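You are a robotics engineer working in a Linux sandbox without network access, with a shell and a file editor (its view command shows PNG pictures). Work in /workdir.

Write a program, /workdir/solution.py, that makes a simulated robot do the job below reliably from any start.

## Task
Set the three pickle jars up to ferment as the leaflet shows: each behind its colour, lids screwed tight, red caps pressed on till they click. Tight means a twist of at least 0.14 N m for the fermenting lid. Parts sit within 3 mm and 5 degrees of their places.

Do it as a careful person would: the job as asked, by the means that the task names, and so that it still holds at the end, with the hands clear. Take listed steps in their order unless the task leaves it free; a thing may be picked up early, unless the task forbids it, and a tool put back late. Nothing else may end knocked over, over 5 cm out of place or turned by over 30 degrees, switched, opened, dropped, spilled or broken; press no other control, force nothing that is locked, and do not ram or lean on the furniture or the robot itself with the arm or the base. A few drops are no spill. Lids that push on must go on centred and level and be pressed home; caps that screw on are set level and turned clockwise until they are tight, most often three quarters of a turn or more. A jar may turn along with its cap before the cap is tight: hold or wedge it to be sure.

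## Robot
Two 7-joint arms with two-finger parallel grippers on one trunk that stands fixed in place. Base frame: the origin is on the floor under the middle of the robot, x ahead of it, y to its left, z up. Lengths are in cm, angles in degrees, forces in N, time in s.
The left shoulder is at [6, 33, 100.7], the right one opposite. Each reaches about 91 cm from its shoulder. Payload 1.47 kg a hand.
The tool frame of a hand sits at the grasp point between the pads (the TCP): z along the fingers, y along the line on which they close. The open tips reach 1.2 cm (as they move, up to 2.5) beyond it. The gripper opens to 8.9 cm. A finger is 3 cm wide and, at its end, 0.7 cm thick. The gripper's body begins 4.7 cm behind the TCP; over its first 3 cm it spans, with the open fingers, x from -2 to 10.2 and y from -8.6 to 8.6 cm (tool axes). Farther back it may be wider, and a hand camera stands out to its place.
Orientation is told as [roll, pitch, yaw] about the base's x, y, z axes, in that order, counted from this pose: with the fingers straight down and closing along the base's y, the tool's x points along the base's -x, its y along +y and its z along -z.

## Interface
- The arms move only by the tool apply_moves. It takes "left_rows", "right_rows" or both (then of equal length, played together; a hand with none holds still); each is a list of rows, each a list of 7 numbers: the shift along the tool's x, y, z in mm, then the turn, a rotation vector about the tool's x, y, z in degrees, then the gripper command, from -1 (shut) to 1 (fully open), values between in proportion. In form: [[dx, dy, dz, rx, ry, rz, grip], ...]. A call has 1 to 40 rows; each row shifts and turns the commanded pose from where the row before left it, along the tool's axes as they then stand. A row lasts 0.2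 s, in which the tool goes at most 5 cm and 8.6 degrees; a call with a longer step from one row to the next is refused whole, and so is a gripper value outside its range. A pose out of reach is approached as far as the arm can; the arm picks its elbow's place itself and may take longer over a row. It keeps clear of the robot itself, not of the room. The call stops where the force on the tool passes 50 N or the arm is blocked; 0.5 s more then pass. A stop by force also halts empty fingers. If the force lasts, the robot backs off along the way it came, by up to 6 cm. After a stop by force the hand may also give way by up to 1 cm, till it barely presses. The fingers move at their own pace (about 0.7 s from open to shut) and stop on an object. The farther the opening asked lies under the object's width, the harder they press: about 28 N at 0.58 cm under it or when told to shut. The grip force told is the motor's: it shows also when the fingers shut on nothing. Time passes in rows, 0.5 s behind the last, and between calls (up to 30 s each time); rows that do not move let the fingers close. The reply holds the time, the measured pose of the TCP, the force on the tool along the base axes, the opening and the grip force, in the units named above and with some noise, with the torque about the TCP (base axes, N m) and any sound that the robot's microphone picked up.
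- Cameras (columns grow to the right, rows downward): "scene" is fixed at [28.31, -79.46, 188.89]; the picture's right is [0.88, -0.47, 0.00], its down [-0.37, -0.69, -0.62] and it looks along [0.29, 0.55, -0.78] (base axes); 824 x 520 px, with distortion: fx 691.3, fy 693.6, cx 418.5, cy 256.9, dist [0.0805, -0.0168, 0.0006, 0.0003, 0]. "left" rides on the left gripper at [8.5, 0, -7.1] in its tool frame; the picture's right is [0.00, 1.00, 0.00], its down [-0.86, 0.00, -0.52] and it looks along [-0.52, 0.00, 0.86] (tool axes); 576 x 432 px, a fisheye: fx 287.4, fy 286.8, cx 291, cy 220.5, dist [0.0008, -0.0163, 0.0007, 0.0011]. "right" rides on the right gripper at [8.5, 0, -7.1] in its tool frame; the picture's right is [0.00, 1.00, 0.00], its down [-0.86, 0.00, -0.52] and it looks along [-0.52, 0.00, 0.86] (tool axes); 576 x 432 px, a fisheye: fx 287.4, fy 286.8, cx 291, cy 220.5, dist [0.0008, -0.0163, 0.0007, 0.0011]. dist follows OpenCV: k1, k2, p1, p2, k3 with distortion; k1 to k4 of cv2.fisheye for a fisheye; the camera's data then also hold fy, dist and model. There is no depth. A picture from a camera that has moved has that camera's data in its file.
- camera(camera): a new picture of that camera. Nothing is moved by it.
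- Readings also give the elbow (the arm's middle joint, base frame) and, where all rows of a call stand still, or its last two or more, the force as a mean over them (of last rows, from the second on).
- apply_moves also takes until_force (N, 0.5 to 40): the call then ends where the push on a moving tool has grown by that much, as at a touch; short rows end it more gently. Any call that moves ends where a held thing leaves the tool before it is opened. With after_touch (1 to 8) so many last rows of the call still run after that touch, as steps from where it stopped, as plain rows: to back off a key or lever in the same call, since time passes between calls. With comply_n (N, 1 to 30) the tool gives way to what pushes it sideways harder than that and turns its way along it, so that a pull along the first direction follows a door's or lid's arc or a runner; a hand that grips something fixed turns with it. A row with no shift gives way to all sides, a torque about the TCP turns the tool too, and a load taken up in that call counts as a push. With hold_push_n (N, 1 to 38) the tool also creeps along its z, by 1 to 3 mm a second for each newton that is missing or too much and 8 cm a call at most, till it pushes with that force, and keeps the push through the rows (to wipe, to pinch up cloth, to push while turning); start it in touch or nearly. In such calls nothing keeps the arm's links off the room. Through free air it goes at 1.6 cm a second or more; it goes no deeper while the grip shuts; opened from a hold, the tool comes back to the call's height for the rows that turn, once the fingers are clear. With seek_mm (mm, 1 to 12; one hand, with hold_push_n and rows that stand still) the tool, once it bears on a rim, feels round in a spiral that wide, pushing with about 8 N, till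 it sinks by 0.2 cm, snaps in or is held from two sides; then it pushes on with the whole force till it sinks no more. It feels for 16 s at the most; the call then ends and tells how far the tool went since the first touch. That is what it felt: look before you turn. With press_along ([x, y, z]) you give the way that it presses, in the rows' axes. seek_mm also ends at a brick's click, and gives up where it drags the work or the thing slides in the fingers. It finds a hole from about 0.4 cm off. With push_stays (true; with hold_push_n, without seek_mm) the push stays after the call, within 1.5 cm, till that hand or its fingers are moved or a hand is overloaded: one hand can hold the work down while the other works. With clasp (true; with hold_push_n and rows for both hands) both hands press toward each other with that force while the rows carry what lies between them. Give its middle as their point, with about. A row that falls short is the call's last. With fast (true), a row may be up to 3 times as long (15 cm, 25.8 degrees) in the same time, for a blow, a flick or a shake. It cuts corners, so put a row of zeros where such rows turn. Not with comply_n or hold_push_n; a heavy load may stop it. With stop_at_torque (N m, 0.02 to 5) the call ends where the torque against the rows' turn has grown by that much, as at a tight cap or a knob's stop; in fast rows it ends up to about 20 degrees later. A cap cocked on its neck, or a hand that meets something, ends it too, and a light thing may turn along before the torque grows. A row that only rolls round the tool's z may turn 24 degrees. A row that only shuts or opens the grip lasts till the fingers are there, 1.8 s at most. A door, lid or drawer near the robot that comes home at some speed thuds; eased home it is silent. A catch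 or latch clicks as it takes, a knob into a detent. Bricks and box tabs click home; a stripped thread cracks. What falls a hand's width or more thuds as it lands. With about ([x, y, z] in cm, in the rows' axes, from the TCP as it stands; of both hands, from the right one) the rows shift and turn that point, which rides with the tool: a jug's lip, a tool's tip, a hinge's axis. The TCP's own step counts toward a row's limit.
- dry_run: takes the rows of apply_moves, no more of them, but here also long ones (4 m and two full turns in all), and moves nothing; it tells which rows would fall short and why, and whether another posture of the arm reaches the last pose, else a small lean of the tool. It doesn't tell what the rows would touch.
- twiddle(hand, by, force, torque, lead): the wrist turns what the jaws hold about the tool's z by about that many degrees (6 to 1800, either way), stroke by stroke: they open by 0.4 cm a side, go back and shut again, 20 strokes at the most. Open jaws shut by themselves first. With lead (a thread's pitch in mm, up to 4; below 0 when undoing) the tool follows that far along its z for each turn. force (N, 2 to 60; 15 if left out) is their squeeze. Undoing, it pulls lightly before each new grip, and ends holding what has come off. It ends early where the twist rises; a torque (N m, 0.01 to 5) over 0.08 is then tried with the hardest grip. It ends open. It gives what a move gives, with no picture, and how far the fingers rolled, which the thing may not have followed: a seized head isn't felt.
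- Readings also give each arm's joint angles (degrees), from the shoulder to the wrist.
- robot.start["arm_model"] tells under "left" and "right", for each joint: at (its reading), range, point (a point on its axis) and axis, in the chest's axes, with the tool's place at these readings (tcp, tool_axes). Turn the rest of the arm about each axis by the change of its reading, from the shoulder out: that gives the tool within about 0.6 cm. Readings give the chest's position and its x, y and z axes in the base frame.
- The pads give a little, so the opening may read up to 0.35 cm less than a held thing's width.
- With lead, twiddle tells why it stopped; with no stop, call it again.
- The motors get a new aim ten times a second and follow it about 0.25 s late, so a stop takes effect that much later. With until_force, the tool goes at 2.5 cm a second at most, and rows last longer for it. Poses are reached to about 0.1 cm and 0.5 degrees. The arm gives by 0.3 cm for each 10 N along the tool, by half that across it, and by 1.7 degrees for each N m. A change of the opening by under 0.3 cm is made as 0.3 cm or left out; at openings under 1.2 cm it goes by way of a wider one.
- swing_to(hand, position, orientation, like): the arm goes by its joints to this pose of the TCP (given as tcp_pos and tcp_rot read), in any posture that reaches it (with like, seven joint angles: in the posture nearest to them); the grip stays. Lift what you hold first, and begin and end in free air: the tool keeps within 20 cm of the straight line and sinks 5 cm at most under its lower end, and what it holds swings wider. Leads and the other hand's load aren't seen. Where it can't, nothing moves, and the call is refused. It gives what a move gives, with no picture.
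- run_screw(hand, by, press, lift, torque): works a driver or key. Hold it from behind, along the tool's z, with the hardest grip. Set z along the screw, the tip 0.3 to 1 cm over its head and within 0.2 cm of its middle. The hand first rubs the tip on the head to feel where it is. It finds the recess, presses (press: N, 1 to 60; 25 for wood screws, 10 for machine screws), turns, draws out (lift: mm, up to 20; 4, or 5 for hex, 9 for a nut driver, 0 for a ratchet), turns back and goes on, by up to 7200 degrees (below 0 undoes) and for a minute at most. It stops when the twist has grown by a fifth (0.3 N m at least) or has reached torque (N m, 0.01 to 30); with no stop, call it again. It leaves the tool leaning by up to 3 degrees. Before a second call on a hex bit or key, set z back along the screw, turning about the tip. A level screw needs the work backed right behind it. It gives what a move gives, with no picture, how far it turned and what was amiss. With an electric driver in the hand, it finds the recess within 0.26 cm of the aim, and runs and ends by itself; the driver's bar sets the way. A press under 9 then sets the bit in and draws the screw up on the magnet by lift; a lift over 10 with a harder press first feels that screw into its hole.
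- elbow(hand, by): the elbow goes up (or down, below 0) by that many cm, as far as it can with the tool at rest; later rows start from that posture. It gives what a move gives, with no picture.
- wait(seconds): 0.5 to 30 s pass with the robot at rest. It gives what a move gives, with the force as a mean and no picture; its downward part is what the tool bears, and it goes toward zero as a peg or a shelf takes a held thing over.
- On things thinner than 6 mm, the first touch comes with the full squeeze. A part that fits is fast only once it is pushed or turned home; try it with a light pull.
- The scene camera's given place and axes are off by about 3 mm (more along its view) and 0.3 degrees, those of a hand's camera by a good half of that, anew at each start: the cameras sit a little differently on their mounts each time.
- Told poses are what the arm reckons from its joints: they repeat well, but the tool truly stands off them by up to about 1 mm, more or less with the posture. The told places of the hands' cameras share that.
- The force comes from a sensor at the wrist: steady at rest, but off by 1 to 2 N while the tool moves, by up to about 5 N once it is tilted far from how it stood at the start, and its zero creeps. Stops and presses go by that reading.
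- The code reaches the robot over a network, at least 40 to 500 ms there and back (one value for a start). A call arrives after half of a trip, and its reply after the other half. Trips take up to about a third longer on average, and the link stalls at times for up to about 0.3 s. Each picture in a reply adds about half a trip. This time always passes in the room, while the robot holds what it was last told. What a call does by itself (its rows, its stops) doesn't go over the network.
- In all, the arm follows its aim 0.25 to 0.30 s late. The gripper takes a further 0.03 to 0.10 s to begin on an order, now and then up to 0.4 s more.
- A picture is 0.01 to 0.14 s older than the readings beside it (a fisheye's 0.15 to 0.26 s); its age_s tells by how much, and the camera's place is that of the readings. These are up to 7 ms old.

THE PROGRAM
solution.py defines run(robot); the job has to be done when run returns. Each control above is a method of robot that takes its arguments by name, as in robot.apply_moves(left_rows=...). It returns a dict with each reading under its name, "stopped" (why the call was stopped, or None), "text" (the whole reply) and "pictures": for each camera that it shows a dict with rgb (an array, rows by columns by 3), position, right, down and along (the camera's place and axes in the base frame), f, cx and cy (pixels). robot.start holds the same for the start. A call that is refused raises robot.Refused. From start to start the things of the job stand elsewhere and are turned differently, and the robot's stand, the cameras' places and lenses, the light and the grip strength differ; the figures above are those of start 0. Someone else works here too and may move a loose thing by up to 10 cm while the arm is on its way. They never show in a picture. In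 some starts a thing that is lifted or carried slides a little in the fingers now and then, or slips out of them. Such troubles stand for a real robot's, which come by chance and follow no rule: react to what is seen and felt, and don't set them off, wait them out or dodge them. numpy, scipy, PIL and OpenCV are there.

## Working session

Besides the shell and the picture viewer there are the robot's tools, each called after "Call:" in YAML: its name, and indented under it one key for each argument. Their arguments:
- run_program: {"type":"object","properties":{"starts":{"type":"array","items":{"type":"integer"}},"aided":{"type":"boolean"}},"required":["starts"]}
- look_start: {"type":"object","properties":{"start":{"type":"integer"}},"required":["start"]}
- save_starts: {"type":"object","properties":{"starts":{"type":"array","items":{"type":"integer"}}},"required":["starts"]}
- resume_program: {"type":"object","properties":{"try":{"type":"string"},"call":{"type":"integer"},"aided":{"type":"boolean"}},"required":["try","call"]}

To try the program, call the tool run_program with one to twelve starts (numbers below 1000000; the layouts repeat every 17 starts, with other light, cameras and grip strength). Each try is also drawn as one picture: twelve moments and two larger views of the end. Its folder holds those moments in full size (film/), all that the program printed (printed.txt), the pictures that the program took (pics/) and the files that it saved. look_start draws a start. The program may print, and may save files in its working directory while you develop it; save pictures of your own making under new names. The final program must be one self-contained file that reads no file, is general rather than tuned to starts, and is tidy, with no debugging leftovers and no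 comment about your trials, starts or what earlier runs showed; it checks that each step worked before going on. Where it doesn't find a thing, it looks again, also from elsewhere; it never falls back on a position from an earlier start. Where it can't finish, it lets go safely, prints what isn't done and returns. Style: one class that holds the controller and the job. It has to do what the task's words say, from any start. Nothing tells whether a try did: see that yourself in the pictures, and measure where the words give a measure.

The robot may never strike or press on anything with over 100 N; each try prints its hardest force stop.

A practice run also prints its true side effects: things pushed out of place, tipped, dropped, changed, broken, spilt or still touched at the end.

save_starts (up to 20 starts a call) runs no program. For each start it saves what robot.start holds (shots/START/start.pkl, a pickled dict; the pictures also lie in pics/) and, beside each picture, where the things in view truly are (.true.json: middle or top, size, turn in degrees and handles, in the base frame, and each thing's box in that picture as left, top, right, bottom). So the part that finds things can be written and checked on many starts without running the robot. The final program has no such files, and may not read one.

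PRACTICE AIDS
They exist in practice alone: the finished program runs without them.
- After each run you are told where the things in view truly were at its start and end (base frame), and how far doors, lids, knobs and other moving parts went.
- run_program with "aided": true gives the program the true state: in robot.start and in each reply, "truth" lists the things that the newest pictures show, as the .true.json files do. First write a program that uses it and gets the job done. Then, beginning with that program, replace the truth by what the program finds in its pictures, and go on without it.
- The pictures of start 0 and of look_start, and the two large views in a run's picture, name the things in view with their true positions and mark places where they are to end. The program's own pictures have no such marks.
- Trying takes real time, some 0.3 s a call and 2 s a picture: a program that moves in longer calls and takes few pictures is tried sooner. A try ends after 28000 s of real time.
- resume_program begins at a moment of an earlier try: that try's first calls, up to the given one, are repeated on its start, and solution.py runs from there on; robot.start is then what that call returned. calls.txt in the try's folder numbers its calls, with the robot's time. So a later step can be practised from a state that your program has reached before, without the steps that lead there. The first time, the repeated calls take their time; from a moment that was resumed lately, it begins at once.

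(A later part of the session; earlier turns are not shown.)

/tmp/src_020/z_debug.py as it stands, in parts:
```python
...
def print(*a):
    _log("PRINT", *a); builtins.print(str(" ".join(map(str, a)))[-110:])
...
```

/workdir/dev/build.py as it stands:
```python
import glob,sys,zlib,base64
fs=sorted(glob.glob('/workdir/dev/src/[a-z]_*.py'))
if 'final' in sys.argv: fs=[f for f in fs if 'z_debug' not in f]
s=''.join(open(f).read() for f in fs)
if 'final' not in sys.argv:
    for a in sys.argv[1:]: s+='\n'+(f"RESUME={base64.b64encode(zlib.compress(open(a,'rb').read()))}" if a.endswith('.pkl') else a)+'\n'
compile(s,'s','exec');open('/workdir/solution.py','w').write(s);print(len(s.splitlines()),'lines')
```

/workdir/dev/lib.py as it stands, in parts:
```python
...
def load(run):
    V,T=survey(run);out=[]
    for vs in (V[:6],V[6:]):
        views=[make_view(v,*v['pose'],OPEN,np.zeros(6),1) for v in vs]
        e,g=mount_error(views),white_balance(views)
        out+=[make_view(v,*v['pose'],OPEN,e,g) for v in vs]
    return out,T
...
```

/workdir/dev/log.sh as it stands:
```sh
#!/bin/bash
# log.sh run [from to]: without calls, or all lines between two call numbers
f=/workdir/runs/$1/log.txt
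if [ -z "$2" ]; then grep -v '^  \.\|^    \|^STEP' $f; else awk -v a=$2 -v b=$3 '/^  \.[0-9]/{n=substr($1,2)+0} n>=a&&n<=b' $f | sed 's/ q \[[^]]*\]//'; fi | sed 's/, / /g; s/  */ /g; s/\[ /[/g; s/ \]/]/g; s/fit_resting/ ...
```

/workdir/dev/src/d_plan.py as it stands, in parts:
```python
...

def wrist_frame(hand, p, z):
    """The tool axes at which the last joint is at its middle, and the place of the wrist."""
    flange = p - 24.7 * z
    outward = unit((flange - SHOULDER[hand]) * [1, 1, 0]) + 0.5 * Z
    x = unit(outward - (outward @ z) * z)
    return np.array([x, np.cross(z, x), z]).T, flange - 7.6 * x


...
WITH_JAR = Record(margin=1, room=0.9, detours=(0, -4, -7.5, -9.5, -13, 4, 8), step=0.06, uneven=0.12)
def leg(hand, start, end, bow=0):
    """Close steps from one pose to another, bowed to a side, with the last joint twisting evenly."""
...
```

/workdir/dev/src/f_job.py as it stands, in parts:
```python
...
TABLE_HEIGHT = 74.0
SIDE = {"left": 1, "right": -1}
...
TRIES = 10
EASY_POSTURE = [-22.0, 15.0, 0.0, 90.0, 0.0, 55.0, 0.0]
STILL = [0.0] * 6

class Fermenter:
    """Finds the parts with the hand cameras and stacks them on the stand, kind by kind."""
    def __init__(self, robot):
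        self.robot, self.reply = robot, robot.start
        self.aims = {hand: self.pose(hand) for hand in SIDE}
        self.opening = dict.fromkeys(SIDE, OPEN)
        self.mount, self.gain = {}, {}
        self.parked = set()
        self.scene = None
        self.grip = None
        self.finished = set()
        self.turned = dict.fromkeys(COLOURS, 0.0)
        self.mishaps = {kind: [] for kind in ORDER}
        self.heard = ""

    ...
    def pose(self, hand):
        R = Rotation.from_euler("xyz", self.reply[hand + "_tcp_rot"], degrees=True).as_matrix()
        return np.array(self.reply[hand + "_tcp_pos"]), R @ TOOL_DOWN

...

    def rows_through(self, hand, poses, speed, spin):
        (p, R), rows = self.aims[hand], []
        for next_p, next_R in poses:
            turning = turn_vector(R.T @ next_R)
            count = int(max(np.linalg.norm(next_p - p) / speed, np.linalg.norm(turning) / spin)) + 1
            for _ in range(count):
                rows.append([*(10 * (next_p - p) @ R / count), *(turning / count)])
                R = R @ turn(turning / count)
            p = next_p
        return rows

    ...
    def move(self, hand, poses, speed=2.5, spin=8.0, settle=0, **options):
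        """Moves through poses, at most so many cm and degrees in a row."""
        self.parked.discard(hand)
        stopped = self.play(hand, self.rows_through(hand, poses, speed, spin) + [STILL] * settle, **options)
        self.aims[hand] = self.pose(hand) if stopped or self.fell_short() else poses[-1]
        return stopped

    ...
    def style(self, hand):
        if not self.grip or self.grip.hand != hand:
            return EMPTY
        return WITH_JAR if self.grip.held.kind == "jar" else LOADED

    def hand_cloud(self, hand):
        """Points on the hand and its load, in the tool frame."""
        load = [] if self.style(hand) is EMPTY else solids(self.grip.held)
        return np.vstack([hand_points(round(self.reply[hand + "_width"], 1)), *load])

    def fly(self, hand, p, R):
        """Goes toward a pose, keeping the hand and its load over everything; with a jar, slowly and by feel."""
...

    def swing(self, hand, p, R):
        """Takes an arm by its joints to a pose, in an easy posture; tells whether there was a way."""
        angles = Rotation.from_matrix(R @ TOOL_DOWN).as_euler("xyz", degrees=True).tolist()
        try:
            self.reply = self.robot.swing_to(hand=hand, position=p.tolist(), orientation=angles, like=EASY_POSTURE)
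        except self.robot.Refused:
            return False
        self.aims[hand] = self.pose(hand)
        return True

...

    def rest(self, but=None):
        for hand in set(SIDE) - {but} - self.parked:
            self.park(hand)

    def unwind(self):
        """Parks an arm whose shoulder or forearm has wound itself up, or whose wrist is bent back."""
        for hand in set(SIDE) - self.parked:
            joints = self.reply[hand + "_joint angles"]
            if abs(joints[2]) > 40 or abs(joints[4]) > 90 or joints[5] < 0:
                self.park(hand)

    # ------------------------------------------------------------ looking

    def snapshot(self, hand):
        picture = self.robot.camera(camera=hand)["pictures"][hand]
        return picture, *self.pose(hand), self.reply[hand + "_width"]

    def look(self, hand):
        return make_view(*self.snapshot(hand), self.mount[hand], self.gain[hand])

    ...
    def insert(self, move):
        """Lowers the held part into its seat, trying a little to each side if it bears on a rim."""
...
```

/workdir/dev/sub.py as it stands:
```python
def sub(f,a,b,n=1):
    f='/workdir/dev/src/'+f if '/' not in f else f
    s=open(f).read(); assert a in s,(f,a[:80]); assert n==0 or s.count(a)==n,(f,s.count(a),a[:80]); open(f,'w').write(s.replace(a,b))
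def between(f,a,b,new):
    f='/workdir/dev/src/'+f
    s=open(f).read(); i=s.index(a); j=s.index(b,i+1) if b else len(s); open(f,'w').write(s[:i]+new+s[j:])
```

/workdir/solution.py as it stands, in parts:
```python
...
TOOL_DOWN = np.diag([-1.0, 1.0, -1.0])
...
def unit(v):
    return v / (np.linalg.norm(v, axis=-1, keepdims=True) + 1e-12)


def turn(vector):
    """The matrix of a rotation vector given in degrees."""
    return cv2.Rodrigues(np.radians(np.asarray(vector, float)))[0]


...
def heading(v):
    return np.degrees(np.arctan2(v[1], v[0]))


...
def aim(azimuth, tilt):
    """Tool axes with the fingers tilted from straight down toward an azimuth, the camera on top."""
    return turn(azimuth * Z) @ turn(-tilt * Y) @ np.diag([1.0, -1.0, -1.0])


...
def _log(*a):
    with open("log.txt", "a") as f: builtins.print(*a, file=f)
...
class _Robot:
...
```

```bash
cd /workdir && W=170 dev/log.sh 028_start239 30 44; W=170 dev/log.sh 028_start239 | grep -A9 'PICK airlock' | grep 'PICK airlock\|SET_DOWN\|PRINT\|lower\|fh' | cut -c1-130; grep -A16 '^SCENE' runs/028_start239/log.txt | grep 'airlock'
```

```text
 .30 t93 sw l0 [60.94 56.04 104.01] [-.3 9.9 -158.1] F [-.5 .2 .4] T [-.04 -.06 -.01] w 8.88 
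 .31 t101 ap r40 [66.32 -14.83 83.06] [-16.7 17.1 -145.9] F [.0 -.2 .3] T [.02 -.01 .0] w 8.88 
 .32 t102 ap r1 [66.32 -14.83 83.06] [-16.7 17.1 -145.9] F [.2 -.5 .3] T [.06 .02 .01] w 8.2 
 fr #33 airlock [70.67 -14.02 76.54] sc .71 tilt 89.5 moved [.05 -.04 .]
 .34 t105 ap r10 until=6 [66.4 -14.85 78.65] [-16.7 17.1 -145.9] F [.2 -.2 .7] T [.01 .02 .02] w 8.2 
 fr #35 airlock [70.68 -14.02 76.57] sc .72 tilt 89.4 moved [. -.01 .03]
 .36 t106 ap r2 [66.26 -14.93 78.65] [-16.7 17.1 -145.9] F [.1 .0 .7] T [-.04 .01 .0] w 8.2 
 .37 t108 ap r1 [66.34 -15.05 79.19] [-16.5 17.2 -146.0] F [-4.7 -3.2 10.2] T [.1 .09 .05] w 2.84 
 .38 t111 ap r1 [66.38 -15.14 79.47] [-16.5 17.2 -146.0] F [.4 .0 .3] T [-.01 .05 .02] w 8.16 
PRINT Trouble: the fingers did not close on the airlock
 .39 t120 ap r40 [61.03 -54.85 103.5] [-.7 9.8 159.4] F [.3 .2 .3] T [-.01 .04 -.01] w 8.16 
 .40 t121 ap r4 [60.9 -56.02 103.86] [-.1 10.3 158.1] F [.0 -.1 .3] T [.04 .0 .0] w 8.16 
 .41 t122 sw r0 [61.05 -55.96 104.07] [-.1 9.9 158.1] F [.1 .0 .0] T [.01 .01 .0] w 8.16 
 .42 t127 ap l21 [64.79 18.79 104.08] [.2 25.1 166.5] F [.1 .5 .5] T [-.07 .04 -.03] w 8.88 
 .43 t128 ap l2 [64.71 18.93 103.91] [.1 25.1 166.5] F [-.1 .3 .2] T [-.05 .0 -.01] w 8.88 
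 .44 t129 ap l1 [64.71 18.92 103.9] [.1 25.1 166.5] F [.0 .2 .1] T [-.03 .01 -.01] w 8.88 
PICK airlock [70.62 -13.98 76.54] right lean 72 35 cost 5.9
PRINT Trouble: the fingers did not close on the airlock
PICK airlock [71.22 -11.49 76.6] right lean 82 35 cost 8.4
SET_DOWN [62.07 10.35 75.62]
 fh #88 airlock [58.22 8.48 78.06] sc .23 tilt 100.5 slid [.22 .32 .8] 11.3
 lower .11 foot [62.13 10.29 75.33]
PICK airlock [57.27 -8.83 78.6] left lean 8 cost .0
 fh #342 airlock [66.71 25.96 93.37] sc .59 tilt .3 slid [. . .] .0
 fh #344 airlock [70.29 25.99 91.89] sc .58 tilt .2 slid [. . .] .0
 lower .53 foot [70.34 25.93 84.52]
PICK airlock [58.06 7.94 75.62] left lean 72 cost 3.0
PRINT Trouble: the airlock is not where it was
PICK airlock [60.18 8.29 76.13] left lean 82 cost 3.8
 fh #451 airlock [70.04 9.76 93.46] sc .78 tilt 15.1 slid [-.11 -. -1.81] -14.8
 fh #453 airlock [70.62 9.59 91.93] sc .64 tilt .3 slid [-.11 -. -1.78] -14.6
 lower .47 foot [70.58 9.54 84.53]
PICK airlock [86.51 -21.31 75.42] right lean 126 cost 13.0
SET_DOWN [55.65 12.07 75.65]
 fh #477 airlock [58. 7.98 79.62] sc .72 tilt 90.1 slid [. . .] .0
 lower .27 foot [55.67 12.15 75.52]
PICK airlock [58.02 8.08 75.65] left lean 82 cost 1.9
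PRINT Trouble: the airlock is not where it was
PICK airlock [55.73 14.29 75.64] left lean 62 cost 1.3
 fh #574 airlock [73.04 17.8 93.57] sc .65 tilt .3 slid [. . .] .0
 fh #576 airlock [70.5 17.74 92.05] sc .69 tilt .3 slid [. . .] .0
 lower .42 foot [70.52 17.77 84.48]
    airlock [ 86.51 -21.31  75.42] 0.58 L  
    airlock [60.18  8.29 76.13] 0.40 L 
    airlock [55.73 14.29 75.64] 0.58 L 
PICK airlock [55.73 14.29 75.64] left lean 62  cost 1.3
```

```bash
cd /workdir && export OMP_NUM_THREADS=1 && W=170 dev/log.sh 028_start239 476 488; cat dev/pics.py | head -20; python3 dev/pics.py 3 0.75 028_start239 35 88 359 451 477 488
```

```text
 .476 t1084 ap r24 [58.05 6.76 81.59] [-19.4 34.3 108.7] F [.2 -.1 .6] T [.05 .08 -.02] w 3.25 
 fh #477 airlock [58. 7.98 79.62] sc .72 tilt 90.1 slid [. . .] .0
 .478 t1086 ap r6 [58.04 6.74 81.15] [-19.4 34.3 108.7] F [.5 .1 .4] T [.02 .09 -.04] w 3.25 
 .479 t1091 ap r20 until=2.0 [58.07 6.86 77.48] [-19.4 34.3 108.7] F [.9 .2 .9] T [.02 .09 -.05] w 3.25 in row 20 (right hand): the force on the tool changed by as much a
 lower .27 foot [55.67 12.15 75.52]
 .480 t1092 ap r1 [58.07 6.86 77.47] [-19.4 34.3 108.7] F [.6 .0 .3] T [.02 .09 -.03] w 4.28 
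 .481 t1094 ap r6 [58.05 6.87 82.06] [-19.5 34.3 108.7] F [.7 -.1 .3] T [.03 .1 -.04] w 4.28 
STEP after call 481
PICK airlock [58.02 8.08 75.65] left lean 82 cost 1.9
 .482 t1103 ap r40 [60.21 -38.19 97.82] [.3 17.8 148.2] F [.3 .2 .6] T [-.02 .05 -.02] w 4.28 
 .483 t1107 ap r18 [61.02 -55.99 104.06] [-.2 10.3 158.0] F [.1 -.4 .5] T [.06 .02 .01] w 4.28 
 .484 t1109 sw r0 [60.98 -56. 103.95] [.0 10.1 157.9] F [.2 .0 .4] T [.01 .03 .0] w 4.28 
 .485 t1118 ap l40 [58.85 10.78 85.96] [-1.5 -7.5 125.9] F [.3 -.1 .8] T [-.01 .02 .01] w 4.28 
 .486 t1120 ap l6 [58.6 7.25 81.39] [-.3 -8.0 120.3] F [.1 -.1 .4] T [.0 .0 .01] w 4.28 
 .487 t1120 ap l1 [58.6 7.25 81.4] [-.3 -8.0 120.3] F [.1 -.2 .4] T [.01 -.01 .01] w 4.28 
 fr #488 airlock [57.88 8.19 75.65] sc .07 tilt 90.0 moved [-.07 .14 .]
PRINT Trouble: the airlock is not where it was
# pics.py cols scale run n n run n ...
import sys; sys.path.insert(0,'dev')
from looks import *
ims=[]
for a in sys.argv[3:]:
    if '_' in a: view,L=looks(a);continue
    im=np.clip(view(int(a)).rgb[...,::-1],0,255).astype(np.uint8).copy();im=cv2.resize(im,None,fx=float(sys.argv[2]),fy=float(sys.argv[2]),interpolation=cv2.INTER_AREA);cv2.putText(im,a,(4,16),0,.6,(255,255,0),2);ims.append(im)
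cv2.imwrite('dev/a.png',tile(ims,int(sys.argv[1])))
```

View /workdir/dev/a.png

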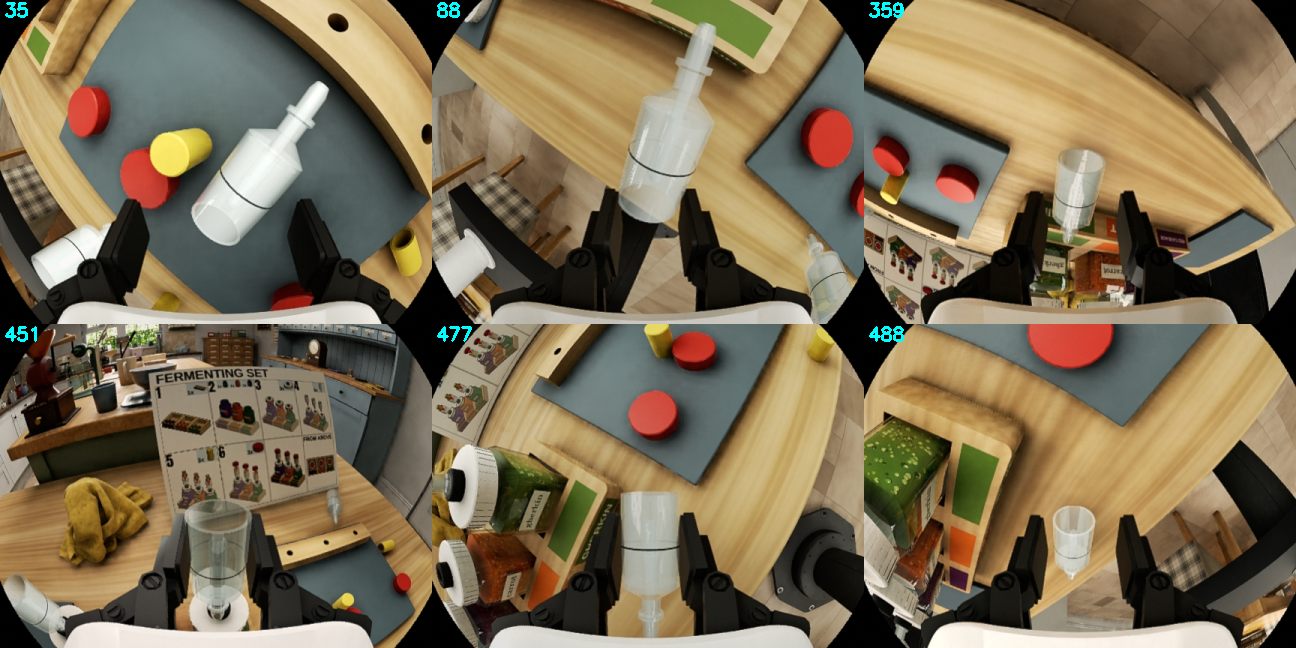

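```bash
cd /workdir && export OMP_NUM_THREADS=1 OPENBLAS_NUM_THREADS=1 && cat dev/t3.py dev/t19.py dev/lib.py; cat dev/layouts.txt
```

```text
import sys,time; sys.path.insert(0,'dev')
import lib; from lib import *
from multiprocessing import Pool
cv2.setNumThreads(1)
def simulate(sc):
    o='';t0=time.time()
    for n in range(30):
        r=min(sc.built.values())
        if r==5: break
        m=next_move(sc,ORDER[r])
        if not m: o+=f' STUCK {ORDER[r]} {[np.round(middle(p)[:2]) for p in sc.loose if p.kind==ORDER[r]]}';break
        p=m.grasp.part;sc.loose=others(sc,p);g=m.grasp
        if m.colour: sc.built[m.colour]+=1;o+=f" {p.kind[0].upper()}{m.colour[0]}:{g.hand[0]}{g.lean}:{m.cost:.0f}"
        else:
            q=moved(p,m.p,m.R);q.settled=True;sc.loose.append(q);o+=f" <{p.kind}{np.round(middle(p)[:2])}{'SL'[int(is_lying(p))]}>{np.round(middle(q)[:2])}{'SL'[int(is_lying(q))]} {g.hand[0]}{g.lean}:{g.cost:.0f}/{m.cost:.0f}>"
    return o+' %.0fs'%(time.time()-t0)
def scene(s):
    if os.path.exists(f'dev/scene{s}.pkl'): return pickle.load(open(f'dev/scene{s}.pkl','rb'))
    K=pickle.load(open(f'runs/009_start{s}/found.pkl','rb'));st=[k for k in K if k.kind=='stand'][0]
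    for k in K:
        if k.kind=='mat': k.p[2]=st.p[2]
    return Record(table=st.p[2],floor=np.full(GRID,st.p[2],np.float32),stand=st,fixed=[k for k in K if k.kind in('mat','rack','leaflet')],loose=[k for k in K if k.kind in RADIUS],built=dict.fromkeys(COLOURS,0))
def one(s): return f'{s}'+simulate(scene(s))
if __name__=='__main__':
    for o in Pool(2).imap(one,sys.argv[1:] or range(12)): print(o)
# random displacements of a part at its turn: does the planner find a way?
import sys,time,copy; sys.path.insert(0,'dev')
import lib; from lib import *
from multiprocessing import Pool
cv2.setNumThreads(1)
RUNS=open('dev/layouts.txt').read().split()
def case(seed):
    rng=np.random.default_rng(seed)
    while True:
        sc=pickle.load(open(f'runs/{RUNS[rng.integers(17)]}/scene.pkl','rb'))
        kind=ORDER[seed%5] if seed<1000 else ORDER[2+seed%2]
        P=[p for p in sc.loose if p.kind==kind];part=P[rng.integers(len(P))];rank=ORDER.index(kind)
        sc.built=dict.fromkeys(COLOURS,rank);sc.loose=[p for p in sc.loose if ORDER.index(p.kind)>rank]
        mine=part.colour or COLOURS[rng.integers(3)]
        for c in COLOURS: sc.built[c]+=c!=mine
        for p in sc.loose: p.settled=True
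        R=turn(rng.uniform(-60,60)*Z)@part.R
        if seed>=1000: R=turn(rng.uniform(0,360)*Z)@turn(90*Y)
        m=middle(part)+turn(rng.uniform(0,360)*Z)[:,0]*rng.uniform(3,10)
        if not 50<m[0]<87.5: continue
        q=moved(part,m-R[:,2]*HEIGHT[kind]/2,R);pts=np.vstack(solids(q));g=below(obstacles(sc),pts)[:,0]
        if np.ptp(g)>.1 or g.max()>sc.table+1.5: continue
        q.p[2]+=g.max()-pts[:,2].min();sc.loose.append(q);return sc,q
def one(seed):
    sc,q=case(seed);t=time.time();o=''
    for n in range(5):
        m=next_move(sc,q.kind)
        if not m or m.colour: break
        p=m.grasp.part;sc.loose=others(sc,p)+[changed(p,p=m.p,R=m.R,settled=True)];o+=f' {p.kind}{m.grasp.lean}/{m.grasp.skew}'
    return seed,q.kind+'L'*int(is_lying(q)),bool(m and m.colour),f"{np.round(middle(q))}{heading(q.R[:,2]):.0f}{o} {time.time()-t:.0f}s"
if __name__=='__main__':
    R=Pool(2).map(one,eval(sys.argv[1]),1)
    for k in sorted({r[1] for r in R}):
        S=[r for r in R if r[1]==k];print(k,sum(not r[2] for r in S),'of',len(S),*[f"\n  {r[0]} {r[2]} {r[3]}" for r in S if not r[2] or len(sys.argv)>2])
    ims=[]
    for r in R:
        if not r[2]:
            sc,q=case(r[0]);im=np.pad(np.uint8(np.clip((obstacles(sc)[...,0]-sc.table)*18+30,0,255)),60);i,j=((middle(q)[:2]-CORNER)/CELL).astype(int)+60
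            im=cv2.cvtColor(im[i+59:i-59:-1,j+59:j-59:-1],8);cv2.putText(im,str(r[0]),(2,12),0,.4,(0,255,255));ims.append(im)
    if ims: cv2.imwrite('dev/a.png',tile(ims,9))
import glob, os, pickle, sys
_d=os.path.dirname(os.path.abspath(__file__))
for _f in sorted(glob.glob(_d+'/src/[a-y]_*.py')): exec(compile(open(_f).read(),_f,'exec'))
from cam import survey, tile
def load(run):
    V,T=survey(run);out=[]
    for vs in (V[:6],V[6:]):
        views=[make_view(v,*v['pose'],OPEN,np.zeros(6),1) for v in vs]
        e,g=mount_error(views),white_balance(views)
        out+=[make_view(v,*v['pose'],OPEN,e,g) for v in vs]
    return out,T
NAME={'cap':'dust cap','float':'airlock float','lid':'fermenting lid','airlock':'airlock','stand':'jar stand','purple':'red cabbage jar','orange':'carrot jar','green':'gherkin jar'}
def vs_truth(part,T):
    n=NAME.get(part.colour if part.kind=='jar' else part.kind);C=[t for t in T if t['name']==n]
    if not C: return None,np.zeros(3)
    t=min(C,key=lambda t:np.linalg.norm(t['centre']-middle(part)));return t,middle(part)-t['centre']
def draw(view,parts,at=None,size=50,zoom=4,name=None):
    im=np.clip(view.rgb[...,::-1],0,255).astype(np.uint8) if name is None else np.clip(filtered(view,name)*2.5,0,255).astype(np.uint8)[...,None].repeat(3,2)
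    c=project(view,middle(parts[0]) if at is None else at)
    M=np.array([[zoom,0,(size-c[0])*zoom],[0,zoom,(size-c[1])*zoom]]);im=cv2.warpAffine(im,M,(int(2*size*zoom),)*2,flags=cv2.INTER_CUBIC)
    for part in parts:
        f=match_edges(part,view,2)
        if f:
            for q,o,w in zip(project(view,f[0]),f[2],f[3]):
                w=w*np.exp(-(o/2)**2);cv2.circle(im,tuple(int(round(x)) for x in M@[*q,1]),1,(255*(1-w),255*w,255*(1-w)),-1)
    return im
np.set_printoptions(precision=2,suppress=True,linewidth=170)
def thaw(f):
    D=pickle.load(open(f,'rb'))
    for d in D: d.v.rgb,d.v.open,d.v.clear=map(np.float32,(d.v.rgb,d.v.open,d.v.clear))
    return D
025_start204 025_start205 025_start206 025_start207 025_start208 025_start209 025_start210 025_start211 025_start212 025_start213 025_start214 025_start215 016_start114 020_start115 020_start133 016_start117 016_start118
```

```bash
cd /workdir && q(){ awk -v a=$2 -v b=$3 '/^  \.[0-9]/{n=substr($1,2)+0} n>=a&&n<=b' runs/$1/log.txt | sed 's/, / /g; s/  */ /g; s/ T \[[^]]*\]//; s/ F \[[^]]*\]//; s/hand out of reach approached as far as the//' | grep -v '^ f' | cut -c1-190; }; grep -n -m3 -B0 'PRINT\|REFUSED' runs/027_start219/log.txt; q 027_start219 391 404; for r in 028_start230 028_start237; do echo $r; grep -B3 -A3 REFUSED runs/$r/log.txt | sed 's/, / /g; s/  */ /g; s/ T \[[^]]*\]//; s/ F \[[^]]*\]//' | cut -c1-150; done;  for r in 028_start232 028_start236 028_start239; do echo $r; grep -B1 -A2 'out of reach' runs/$r/log.txt | sed 's/, / /g; s/  */ /g; s/ T \[[^]]*\]//; s/ F \[[^]]*\]//; s/hand out of reach approached as far as the//' | cut -c1-190; done
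```

```text
421:PRINT Trouble: the lid is not where it was
--
482:PRINT Trouble: the lid is not where it was
--
490:PRINT Trouble: the right hand fell short of its goal
 .392 t871 ap r1 [ 70.17 -31.32 77.7 ] [0.1 -7.8 149.1] w 3.39 q [-2 52 4 70 1 65 31] 
 .393 t872 ap r4 [ 70.16 -31.3 78.61] [0.1 -7.8 149.1] w 3.39 q [-2 51 4 70 1 66 31] 
LINE_UP green
 .394 t879 ap r30 [64.71 -2.44 95.81] [-0.3 81.8 -150.4] w 3.39 q [-14 50 51 124 1 -60 -37] 
 .395 t880 ap r2 [64.71 -2.43 96.06] [0.5 82.2 -149.5] w 3.35 q [-14 50 51 124 1 -61 -37] 
PRINT Trouble: the lid is not where it was
 .397 t882 ap r6 [64.69 -2.42 97.55] [0.5 82.2 -149.5] w 3.35 q [-15 47 52 124 2 -60 -36] 
 .399 t889 ap r28 [ 61.1 -55.93 104.12] [0.9 82.1 158.9] w 3.35 q [-63 20 45 140 5 -57 -16] 
 .400 t893 sw r0 [ 61.01 -56.02 103.98] [-1.2 81.8 156.9] w 3.35 q [93 -73 -85 136 21 -70 -84] 
SET_DOWN [ 63.3 -30. 76.66]
 .401 t899 ap r29 [ 67.73 -37.54 88.02] [7.1 13.1 175.7] w 3.35 q [168 -76 -100 29 94 -88 -159] {'right  ': 'row 20 (row 20: the arm is stretched; short by 1.3 cm and 4.0 degrees)'}
 .402 t900 ap r12 [ 67.68 -37.47 87.98] [7.1 13.1 175.7] w 3.35 q [167 -76 -100 30 94 -88 -158] {'right  ': 'row 1 (row 1: the arm is stretched; short by 0.8 cm and 2.0 degrees)'}
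PRINT Trouble: the right hand fell short of its goal
 .403 t903 ap r6 [ 67.47 -37.49 89.35] [7.1 13.2 175.7] w 3.35 q [169 -76 -97 26 92 -89 -161] 
028_start230
 fw #321 airlock [67.92 15.88 89.18] sc 0.49 tilt 0.0 moved [ 0.01 0.07 -0. ]
STEP after call 321
 .322 t754 ap r36 [ 61.06 -56.02 104.02] [0.1 9.9 158.2] w 4.29 q [31 34 -74 86 37 75 -23] 
 REFUSED swing_to it found no way there; nothing moved
PICK airlock [ 83.42 -34.15 78.71] right lean 68 cost 0.2
 .324 t762 ap r31 [ 82.94 -34.14 87.62] [0.2 68.0 -179.6] w 4.29 q [39 60 -51 86 154 24 -115] 
 .325 t762 ap r1 [ 82.94 -34.16 87.62] [0.2 68.0 -179.6] w 4.29 q [39 60 -51 86 154 24 -115] 
028_start237
 fw #364 airlock [68.5 11.28 89.12] sc 0.61 tilt 0.0 moved [ 0.05 -0.02 0.01]
STEP after call 364
 .365 t885 ap r33 [ 60.93 -55.91 103.83] [-0.3 10.0 157.9] w 4.23 q [-78 37 78 87 -40 76 23] 
 REFUSED swing_to it found no way there; nothing moved
PICK airlock [ 75.62 -43.08 75.53] right lean 102 cost 5.9
 .367 t891 ap r23 [ 77.98 -43.44 81.23] [-0.3 12.4 168.0] w 4.23 q [-37 67 55 64 -58 61 28] 
 .368 t892 ap r2 [ 78.07 -43.65 81.48] [0.3 12.4 168.1] w 4.23 q [-37 67 57 63 -60 63 28] 
028_start232
STEP after call 76
 .77 t223 ap l40 [ 60.12 51.26 102.46] [2.6 13.1 -160.9] w 8.85 q [-10 58 -60 26 -124 -94 166] {'left  a': 'row 40 (row 40: joint 6 at its end (1 is at the shoulder); short by 1.'}
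 .78 t224 ap l6 [ 60.09 51.34 102.45] [2.6 13.1 -160.9] w 8.88 q [-10 58 -60 26 -124 -94 166] {'left  a': 'row 1 (row 1: joint 6 at its end (1 is at the shoulder); short by 1.1 '}
 .79 t229 sw l0 [ 61.06 55.99 103.98] [0.1 10.2 -157.9] w 8.88 q [-20 15 -4 89 1 66 -1] 
PICK purplejar [72.73 27.4 80.03] left lean 0 cost 0.1
028_start236
STEP after call 77
 .78 t233 ap l27 [ 60.15 51.08 102.42] [2.8 12.9 -160.6] w 8.88 q [-9 60 -67 27 -117 -96 165] {'left  a': 'row 22 (row 22: joint 6 at its end (1 is at the shoulder); short by 1.'}
 .79 t240 sw l0 [ 61.01 55.99 103.98] [0.1 10.1 -157.9] w 8.84 q [-23 15 0 89 0 66 -1] 
PICK greenjar [75.55 35.48 80.03] left lean 42 cost 5.1
--
 fw #99 greenjar [69.09 -1.95 80.02] sc 0.72 tilt 0.0 moved [0.05 0.07 0. ]
 .100 t306 ap l12 [67.57 -1.22 88.9 ] [0.0 42.6 177.4] w 6.76 q [42 83 60 -4 94 -65 -140] {'left  a': 'row 3 (row 3: joint 4 at its end (1 is at the shoulder); short by 0.8 '}
 .101 t308 ap l29 [67.64 -0.8 89.06] [-0.2 42.2 177.2] w 6.76 q [42 82 60 -4 94 -65 -141] {'left  a': 'row 3 (row 3: joint 4 at its end (1 is at the shoulder); short by 2.1 '}
 .102 t310 ap l9 [66.48 -1.03 92.27] [-0.7 42.1 177.4] w 6.76 q [42 79 60 -3 94 -69 -141] {'left  a': 'row 2 (row 2: joint 4 at its end (1 is at the shoulder); short by 1.2 '}
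 .103 t314 sw l0 [ 60.96 56.02 104.02] [0.1 10.0 -158.1] w 6.76 q [-21 15 -2 89 1 66 -1] 
 .104 t321 ap l27 [54.41 5.99 88.86] [0.0 52.8 156.5] w 6.76 q [80 17 -49 124 174 7 -158] 
028_start239
STEP after call 463
 .464 t1053 ap l25 [68.59 14.3 97.93] [88.7 79.5 -104.7] w 4.28 q [-19 20 38 125 -175 52 175] {'left  a': 'row 5 (row 5: joint 5 7 at its end (1 is at the shoulder); short by 2'}
 .465 t1055 ap l6 [ 60.57 14.27 108.01] [88.4 79.6 -105.0] w 4.28 q [-89 23 112 137 -164 43 157] 
 .466 t1059 sw l0 [ 61.01 55.99 103.99] [0.0 9.8 -158.0] w 4.28 q [-22 15 0 88 0 66 -1] 
```

```bash
cd /workdir && ls shots | head -3; python3 -c "
import pickle,glob
s=pickle.load(open(sorted(glob.glob('shots/*/start.pkl'))[0],'rb'));print(s['arm_model']['left']);print([ (k,s[k]) for k in s if 'chest' in k], s['arm_model'].keys())"; grep -l dry_run -r dev runs/*/calls.txt 2>/dev/null | head
```

```text
0
1
10
{'at': [40.37, -11.84, -13.14, 115.77, -2.9, 75.73, -151.94], 'range': [[-175.0, 175.0], [-116.0, 118.0], [-175.0, 175.0], [-3.0, 181.0], [-175.0, 175.0], [-95.0, 178.0], [-175.0, 175.0]], 'point': [[6.0, 33.0, 0.0], [6.0, 33.0, 0.0], [1.42, 36.89, 28.68], [6.0, 34.56, 29.73], [37.12, 18.32, 28.82], [37.12, 18.32, 28.82], [43.84, 14.74, 19.13]], 'axis': [[0.0, 0.0, -1.0], [0.6477, 0.7619, 0.0], [0.1563, -0.1329, -0.9787], [0.4612, 0.8861, -0.0467], [-0.8545, 0.4577, 0.2455], [0.4727, 0.8812, 0.0023], [-0.0019, -0.0016, 1.0]], 'slides': [False, False, False, False, False, False, False], 'tcp': [43.87, 14.76, 4.15], 'tool_axes': [[-1.0, 0.0026, -0.0019], [0.0026, 1.0, 0.0016], [0.0019, 0.0016, -1.0]]}
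[('chest position', [-0.0, -0.01, 100.71]), ('chest axes', [[1.0, 0.0004, 0.0], [-0.0004, 1.0, 0.0], [0.0, 0.0, 1.0]])] dict_keys(['left', 'right'])
runs/002_start0/calls.txt
```

```bash
cd /workdir && cp solution.py dev/solution_028.py && python3 - <<'E'
import sys; sys.path.insert(0,'dev')
from sub import *
between('f_job.py','    def swing(self','    def rest(self','''    def swing(self, hand, p, R, like=EASY_POSTURE):
        """Takes an arm by its joints to a pose, in a given posture; tells whether there was a way."""
        angles = Rotation.from_matrix(R @ TOOL_DOWN).as_euler("xyz", degrees=True).tolist()
        try:
            self.reply = self.robot.swing_to(hand=hand, position=p.tolist(), orientation=angles, like=like.tolist())
        except self.robot.Refused:
            return False
        self.aims[hand] = self.pose(hand)
        return True

    def swing_by_stops(self, hand, p, R):
        """Swings into the easy posture; where there is no way at once, by stops high over the table."""
        def lowest(joints):
            stop_p, stop_R = tool_at(self.models[hand], self.reply, joints)
            return stop_p[2] + (self.hand_cloud(hand) @ stop_R[2]).min()

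        for share in (0.25, 0.33, 0.5, 0.5):
            if self.swing(hand, p, R):
                return
            joints = (1 - share) * self.joints(hand) + share * EASY_POSTURE
            for _ in range(40):
                if lowest(joints) < TABLE_HEIGHT + 32:
                    joints += 2 * unit(np.array([lowest(joints + step) - lowest(joints) for step in np.eye(7)]) * LIFTERS)
            self.swing(hand, *tool_at(self.models[hand], self.reply, joints), joints)
        raise RuntimeError(f"the {hand} arm does not get to its resting place")

    def park(self, hand, high_up=False):
        """Brings an arm to its resting place, and there into an easy posture; a jar stays upright."""
        p, R = np.array([61.0, 56.0 * SIDE[hand], 104.0]), aim(22 * SIDE[hand], 10)
        if self.style(hand) is WITH_JAR:
            now = self.aims[hand][1]
            R = turn((heading(R[:, 1]) - heading(now[:, 1])) * Z) @ now
            self.fly(hand, p, R)
        elif not high_up:
            self.fly(hand, p, aim(22 * SIDE[hand], 60) if self.is_flipped(hand) else R)
        self.swing_by_stops(hand, p, R)
        self.parked.add(hand)

    def is_flipped(self, hand):
        """Whether the forearm is turned over or the wrist is bent back."""
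        return abs(self.joints(hand)[4]) > 90 or self.joints(hand)[5] < 0

''')
between('f_job.py','    def unwind(self','    # ------------------------------------------------------------ looking','''    def unwind(self):
        """Parks an arm that has wound itself up."""
        for hand in set(SIDE) - self.parked:
            if abs(self.joints(hand)[2]) > 40 or self.is_flipped(hand):
                self.park(hand)

''')
sub('f_job.py','''    def rows_through(''','''    def joints(self, hand):
        return np.array(self.reply[hand + "_joint angles"])

    def rows_through(''')
sub('f_job.py','''EASY_POSTURE = [-22.0, 15.0, 0.0, 90.0, 0.0, 55.0, 0.0]
''','''EASY_POSTURE = np.array([-22.0, 15.0, 0.0, 90.0, 0.0, 55.0, 0.0])
LIFTERS = np.array([0, 1, 0, 1, 0, 0, 0])
''')
sub('f_job.py','''self.robot, self.reply = robot, robot.start
''','''self.robot, self.reply, self.models = robot, robot.start, robot.start["arm_model"]
''')
sub('d_plan.py','''def wrist_frame(''','''def tool_at(model, reply, joints):
    """The pose of an arm's tool at some joint angles."""
    p, R, chest = np.array(model["tcp"]), np.array(model["tool_axes"]).T, np.array(reply["chest axes"]).T
    for angle, point, axis in list(zip(joints - model["at"], model["point"], model["axis"]))[::-1]:
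        turning = turn(angle * np.array(axis))
        p, R = point + turning @ (p - point), turning @ R
    return reply["chest position"] + chest @ p, chest @ R


def wrist_frame(''')
E
cat > dev/x1.py <<'E'
def run(robot):
    f = Fermenter(_Robot(robot))
    for h in SIDE: f.park(h, high_up=True)
    def dry(h, stops):
        poses=[f.aims[h]]
        for s in stops:
            L=leg(h,poses[-1],s); poses+=L[4:-1:5]+[s]
        rows=f.rows_through(h,poses[1:],99,99)
        t=_time.time(); r=robot.dry_run(**{h+'_rows':[[float(x) for x in row]+[1.0] for row in rows]}); _log('DRY',len(rows),_time.time()-t,{k:v for k,v in r.items() if k!='pictures'})
    def real(h, stops):
        for s in stops:
            f.move(h, leg(h,f.aims[h],s)[::2]+[s], settle=1)
    A=[(np.array([70,-36.6,100.]),aim(0,78)),(np.array([72.3,9,100.]),aim(0,68))]
    B=[(np.array([55,35.5,95.]),aim(0,62)),(np.array([68,-2,95.]),aim(-3,42))]
    for h,S in (('right',A),('left',B)):
        dry(h,S[:1]); dry(h,S); real(h,S); _log('PARK'); f.park(h)
    for h,q in (('right',[-49,31,56,67,151,-78,-159]),('right',[93,-73,-85,136,21,-70,-84]),('right',[31,34,-74,86,37,75,-23]),('left',[-19,20,38,125,-170,52,170]),('left',[-10,58,-60,26,-124,-90,166])):
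        q=np.array(q,float); _log('GOTO',q)
        for s in np.linspace(.2,1,5):
            j=EASY_POSTURE+s*(q-EASY_POSTURE); p,R=tool_at(f.models[h],f.reply,j)
            if p[2]>93: f.swing(h,p,R,j)
            else: _log('low',p)
        _log('PARK')
        try: f.park(h)
        except RuntimeError as e: _log('FAIL',e)
E
python3 dev/build.py "$(cat dev/x1.py)"
```

```text
1869 lines
```

Call:
run_program:
  starts: [0]
  aided: true

```text
start 0: the program ran to its end; ended at 118 s after 49 calls; force stops 0; side effects: none; picture: runs/029_start0/film.png
truly, at the start (base frame, cm): jar stand middle [70.0, 0.9, 75.7], turned -93.0 degrees; red cabbage jar middle [75.6, 21.5, 80.0], turned -89.0 degrees; airlock middle [56.6, -18.3, 78.7], turned -41.0 degrees; airlock float middle [79.6, 4.5, 75.8], turned -83.0 degrees; carrot jar middle [75.4, 39.9, 80.0], turned -89.0 degrees; airlock middle [84.2, -26.4, 78.7], turned 172.0 degrees; airlock float middle [70.1, -27.6, 76.8], turned -94.0 degrees; gherkin jar middle [75.5, 30.7, 80.0], turned -89.0 degrees; airlock middle [83.0, -36.7, 78.7], turned -30.0 degrees; airlock float middle [68.2, -42.4, 75.0], turned -178.0 degrees; fermenting lid middle [63.4, 39.8, 76.3], turned -89.0 degrees; dust cap middle [63.1, -19.6, 75.7], turned -94.0 degrees; fermenting lid middle [63.5, 30.6, 76.3], turned -89.0 degrees; dust cap middle [62.6, -27.1, 75.7], turned -94.0 degrees; fermenting lid middle [62.3, 19.7, 76.3], turned -163.0 degrees; dust cap middle [61.8, -39.4, 75.7], turned -78.0 degrees
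truly, at the end (base frame, cm): jar stand middle [70.0, 0.9, 75.7], turned -93.0 degrees; red cabbage jar middle [75.6, 21.5, 80.0], turned -89.0 degrees; airlock middle [56.6, -18.3, 78.7], turned -41.0 degrees; airlock float middle [79.6, 4.5, 75.8], turned -83.0 degrees; carrot jar middle [75.4, 39.9, 80.0], turned -89.0 degrees; airlock middle [84.2, -26.4, 78.7], turned 172.0 degrees; airlock float middle [70.1, -27.6, 76.8], turned -94.0 degrees; gherkin jar middle [75.5, 30.7, 80.0], turned -89.0 degrees; airlock middle [83.0, -36.7, 78.7], turned -30.0 degrees; airlock float middle [68.2, -42.4, 75.0], turned -178.0 degrees; fermenting lid middle [63.4, 39.8, 76.3], turned -89.0 degrees; dust cap middle [63.1, -19.6, 75.7], turned -94.0 degrees; fermenting lid middle [63.5, 30.6, 76.3], turned -89.0 degrees; dust cap middle [62.6, -27.1, 75.7], turned -94.0 degrees; fermenting lid middle [62.3, 19.7, 76.3], turned -163.0 degrees; dust cap middle [61.8, -39.4, 75.7], turned -78.0 degrees
```

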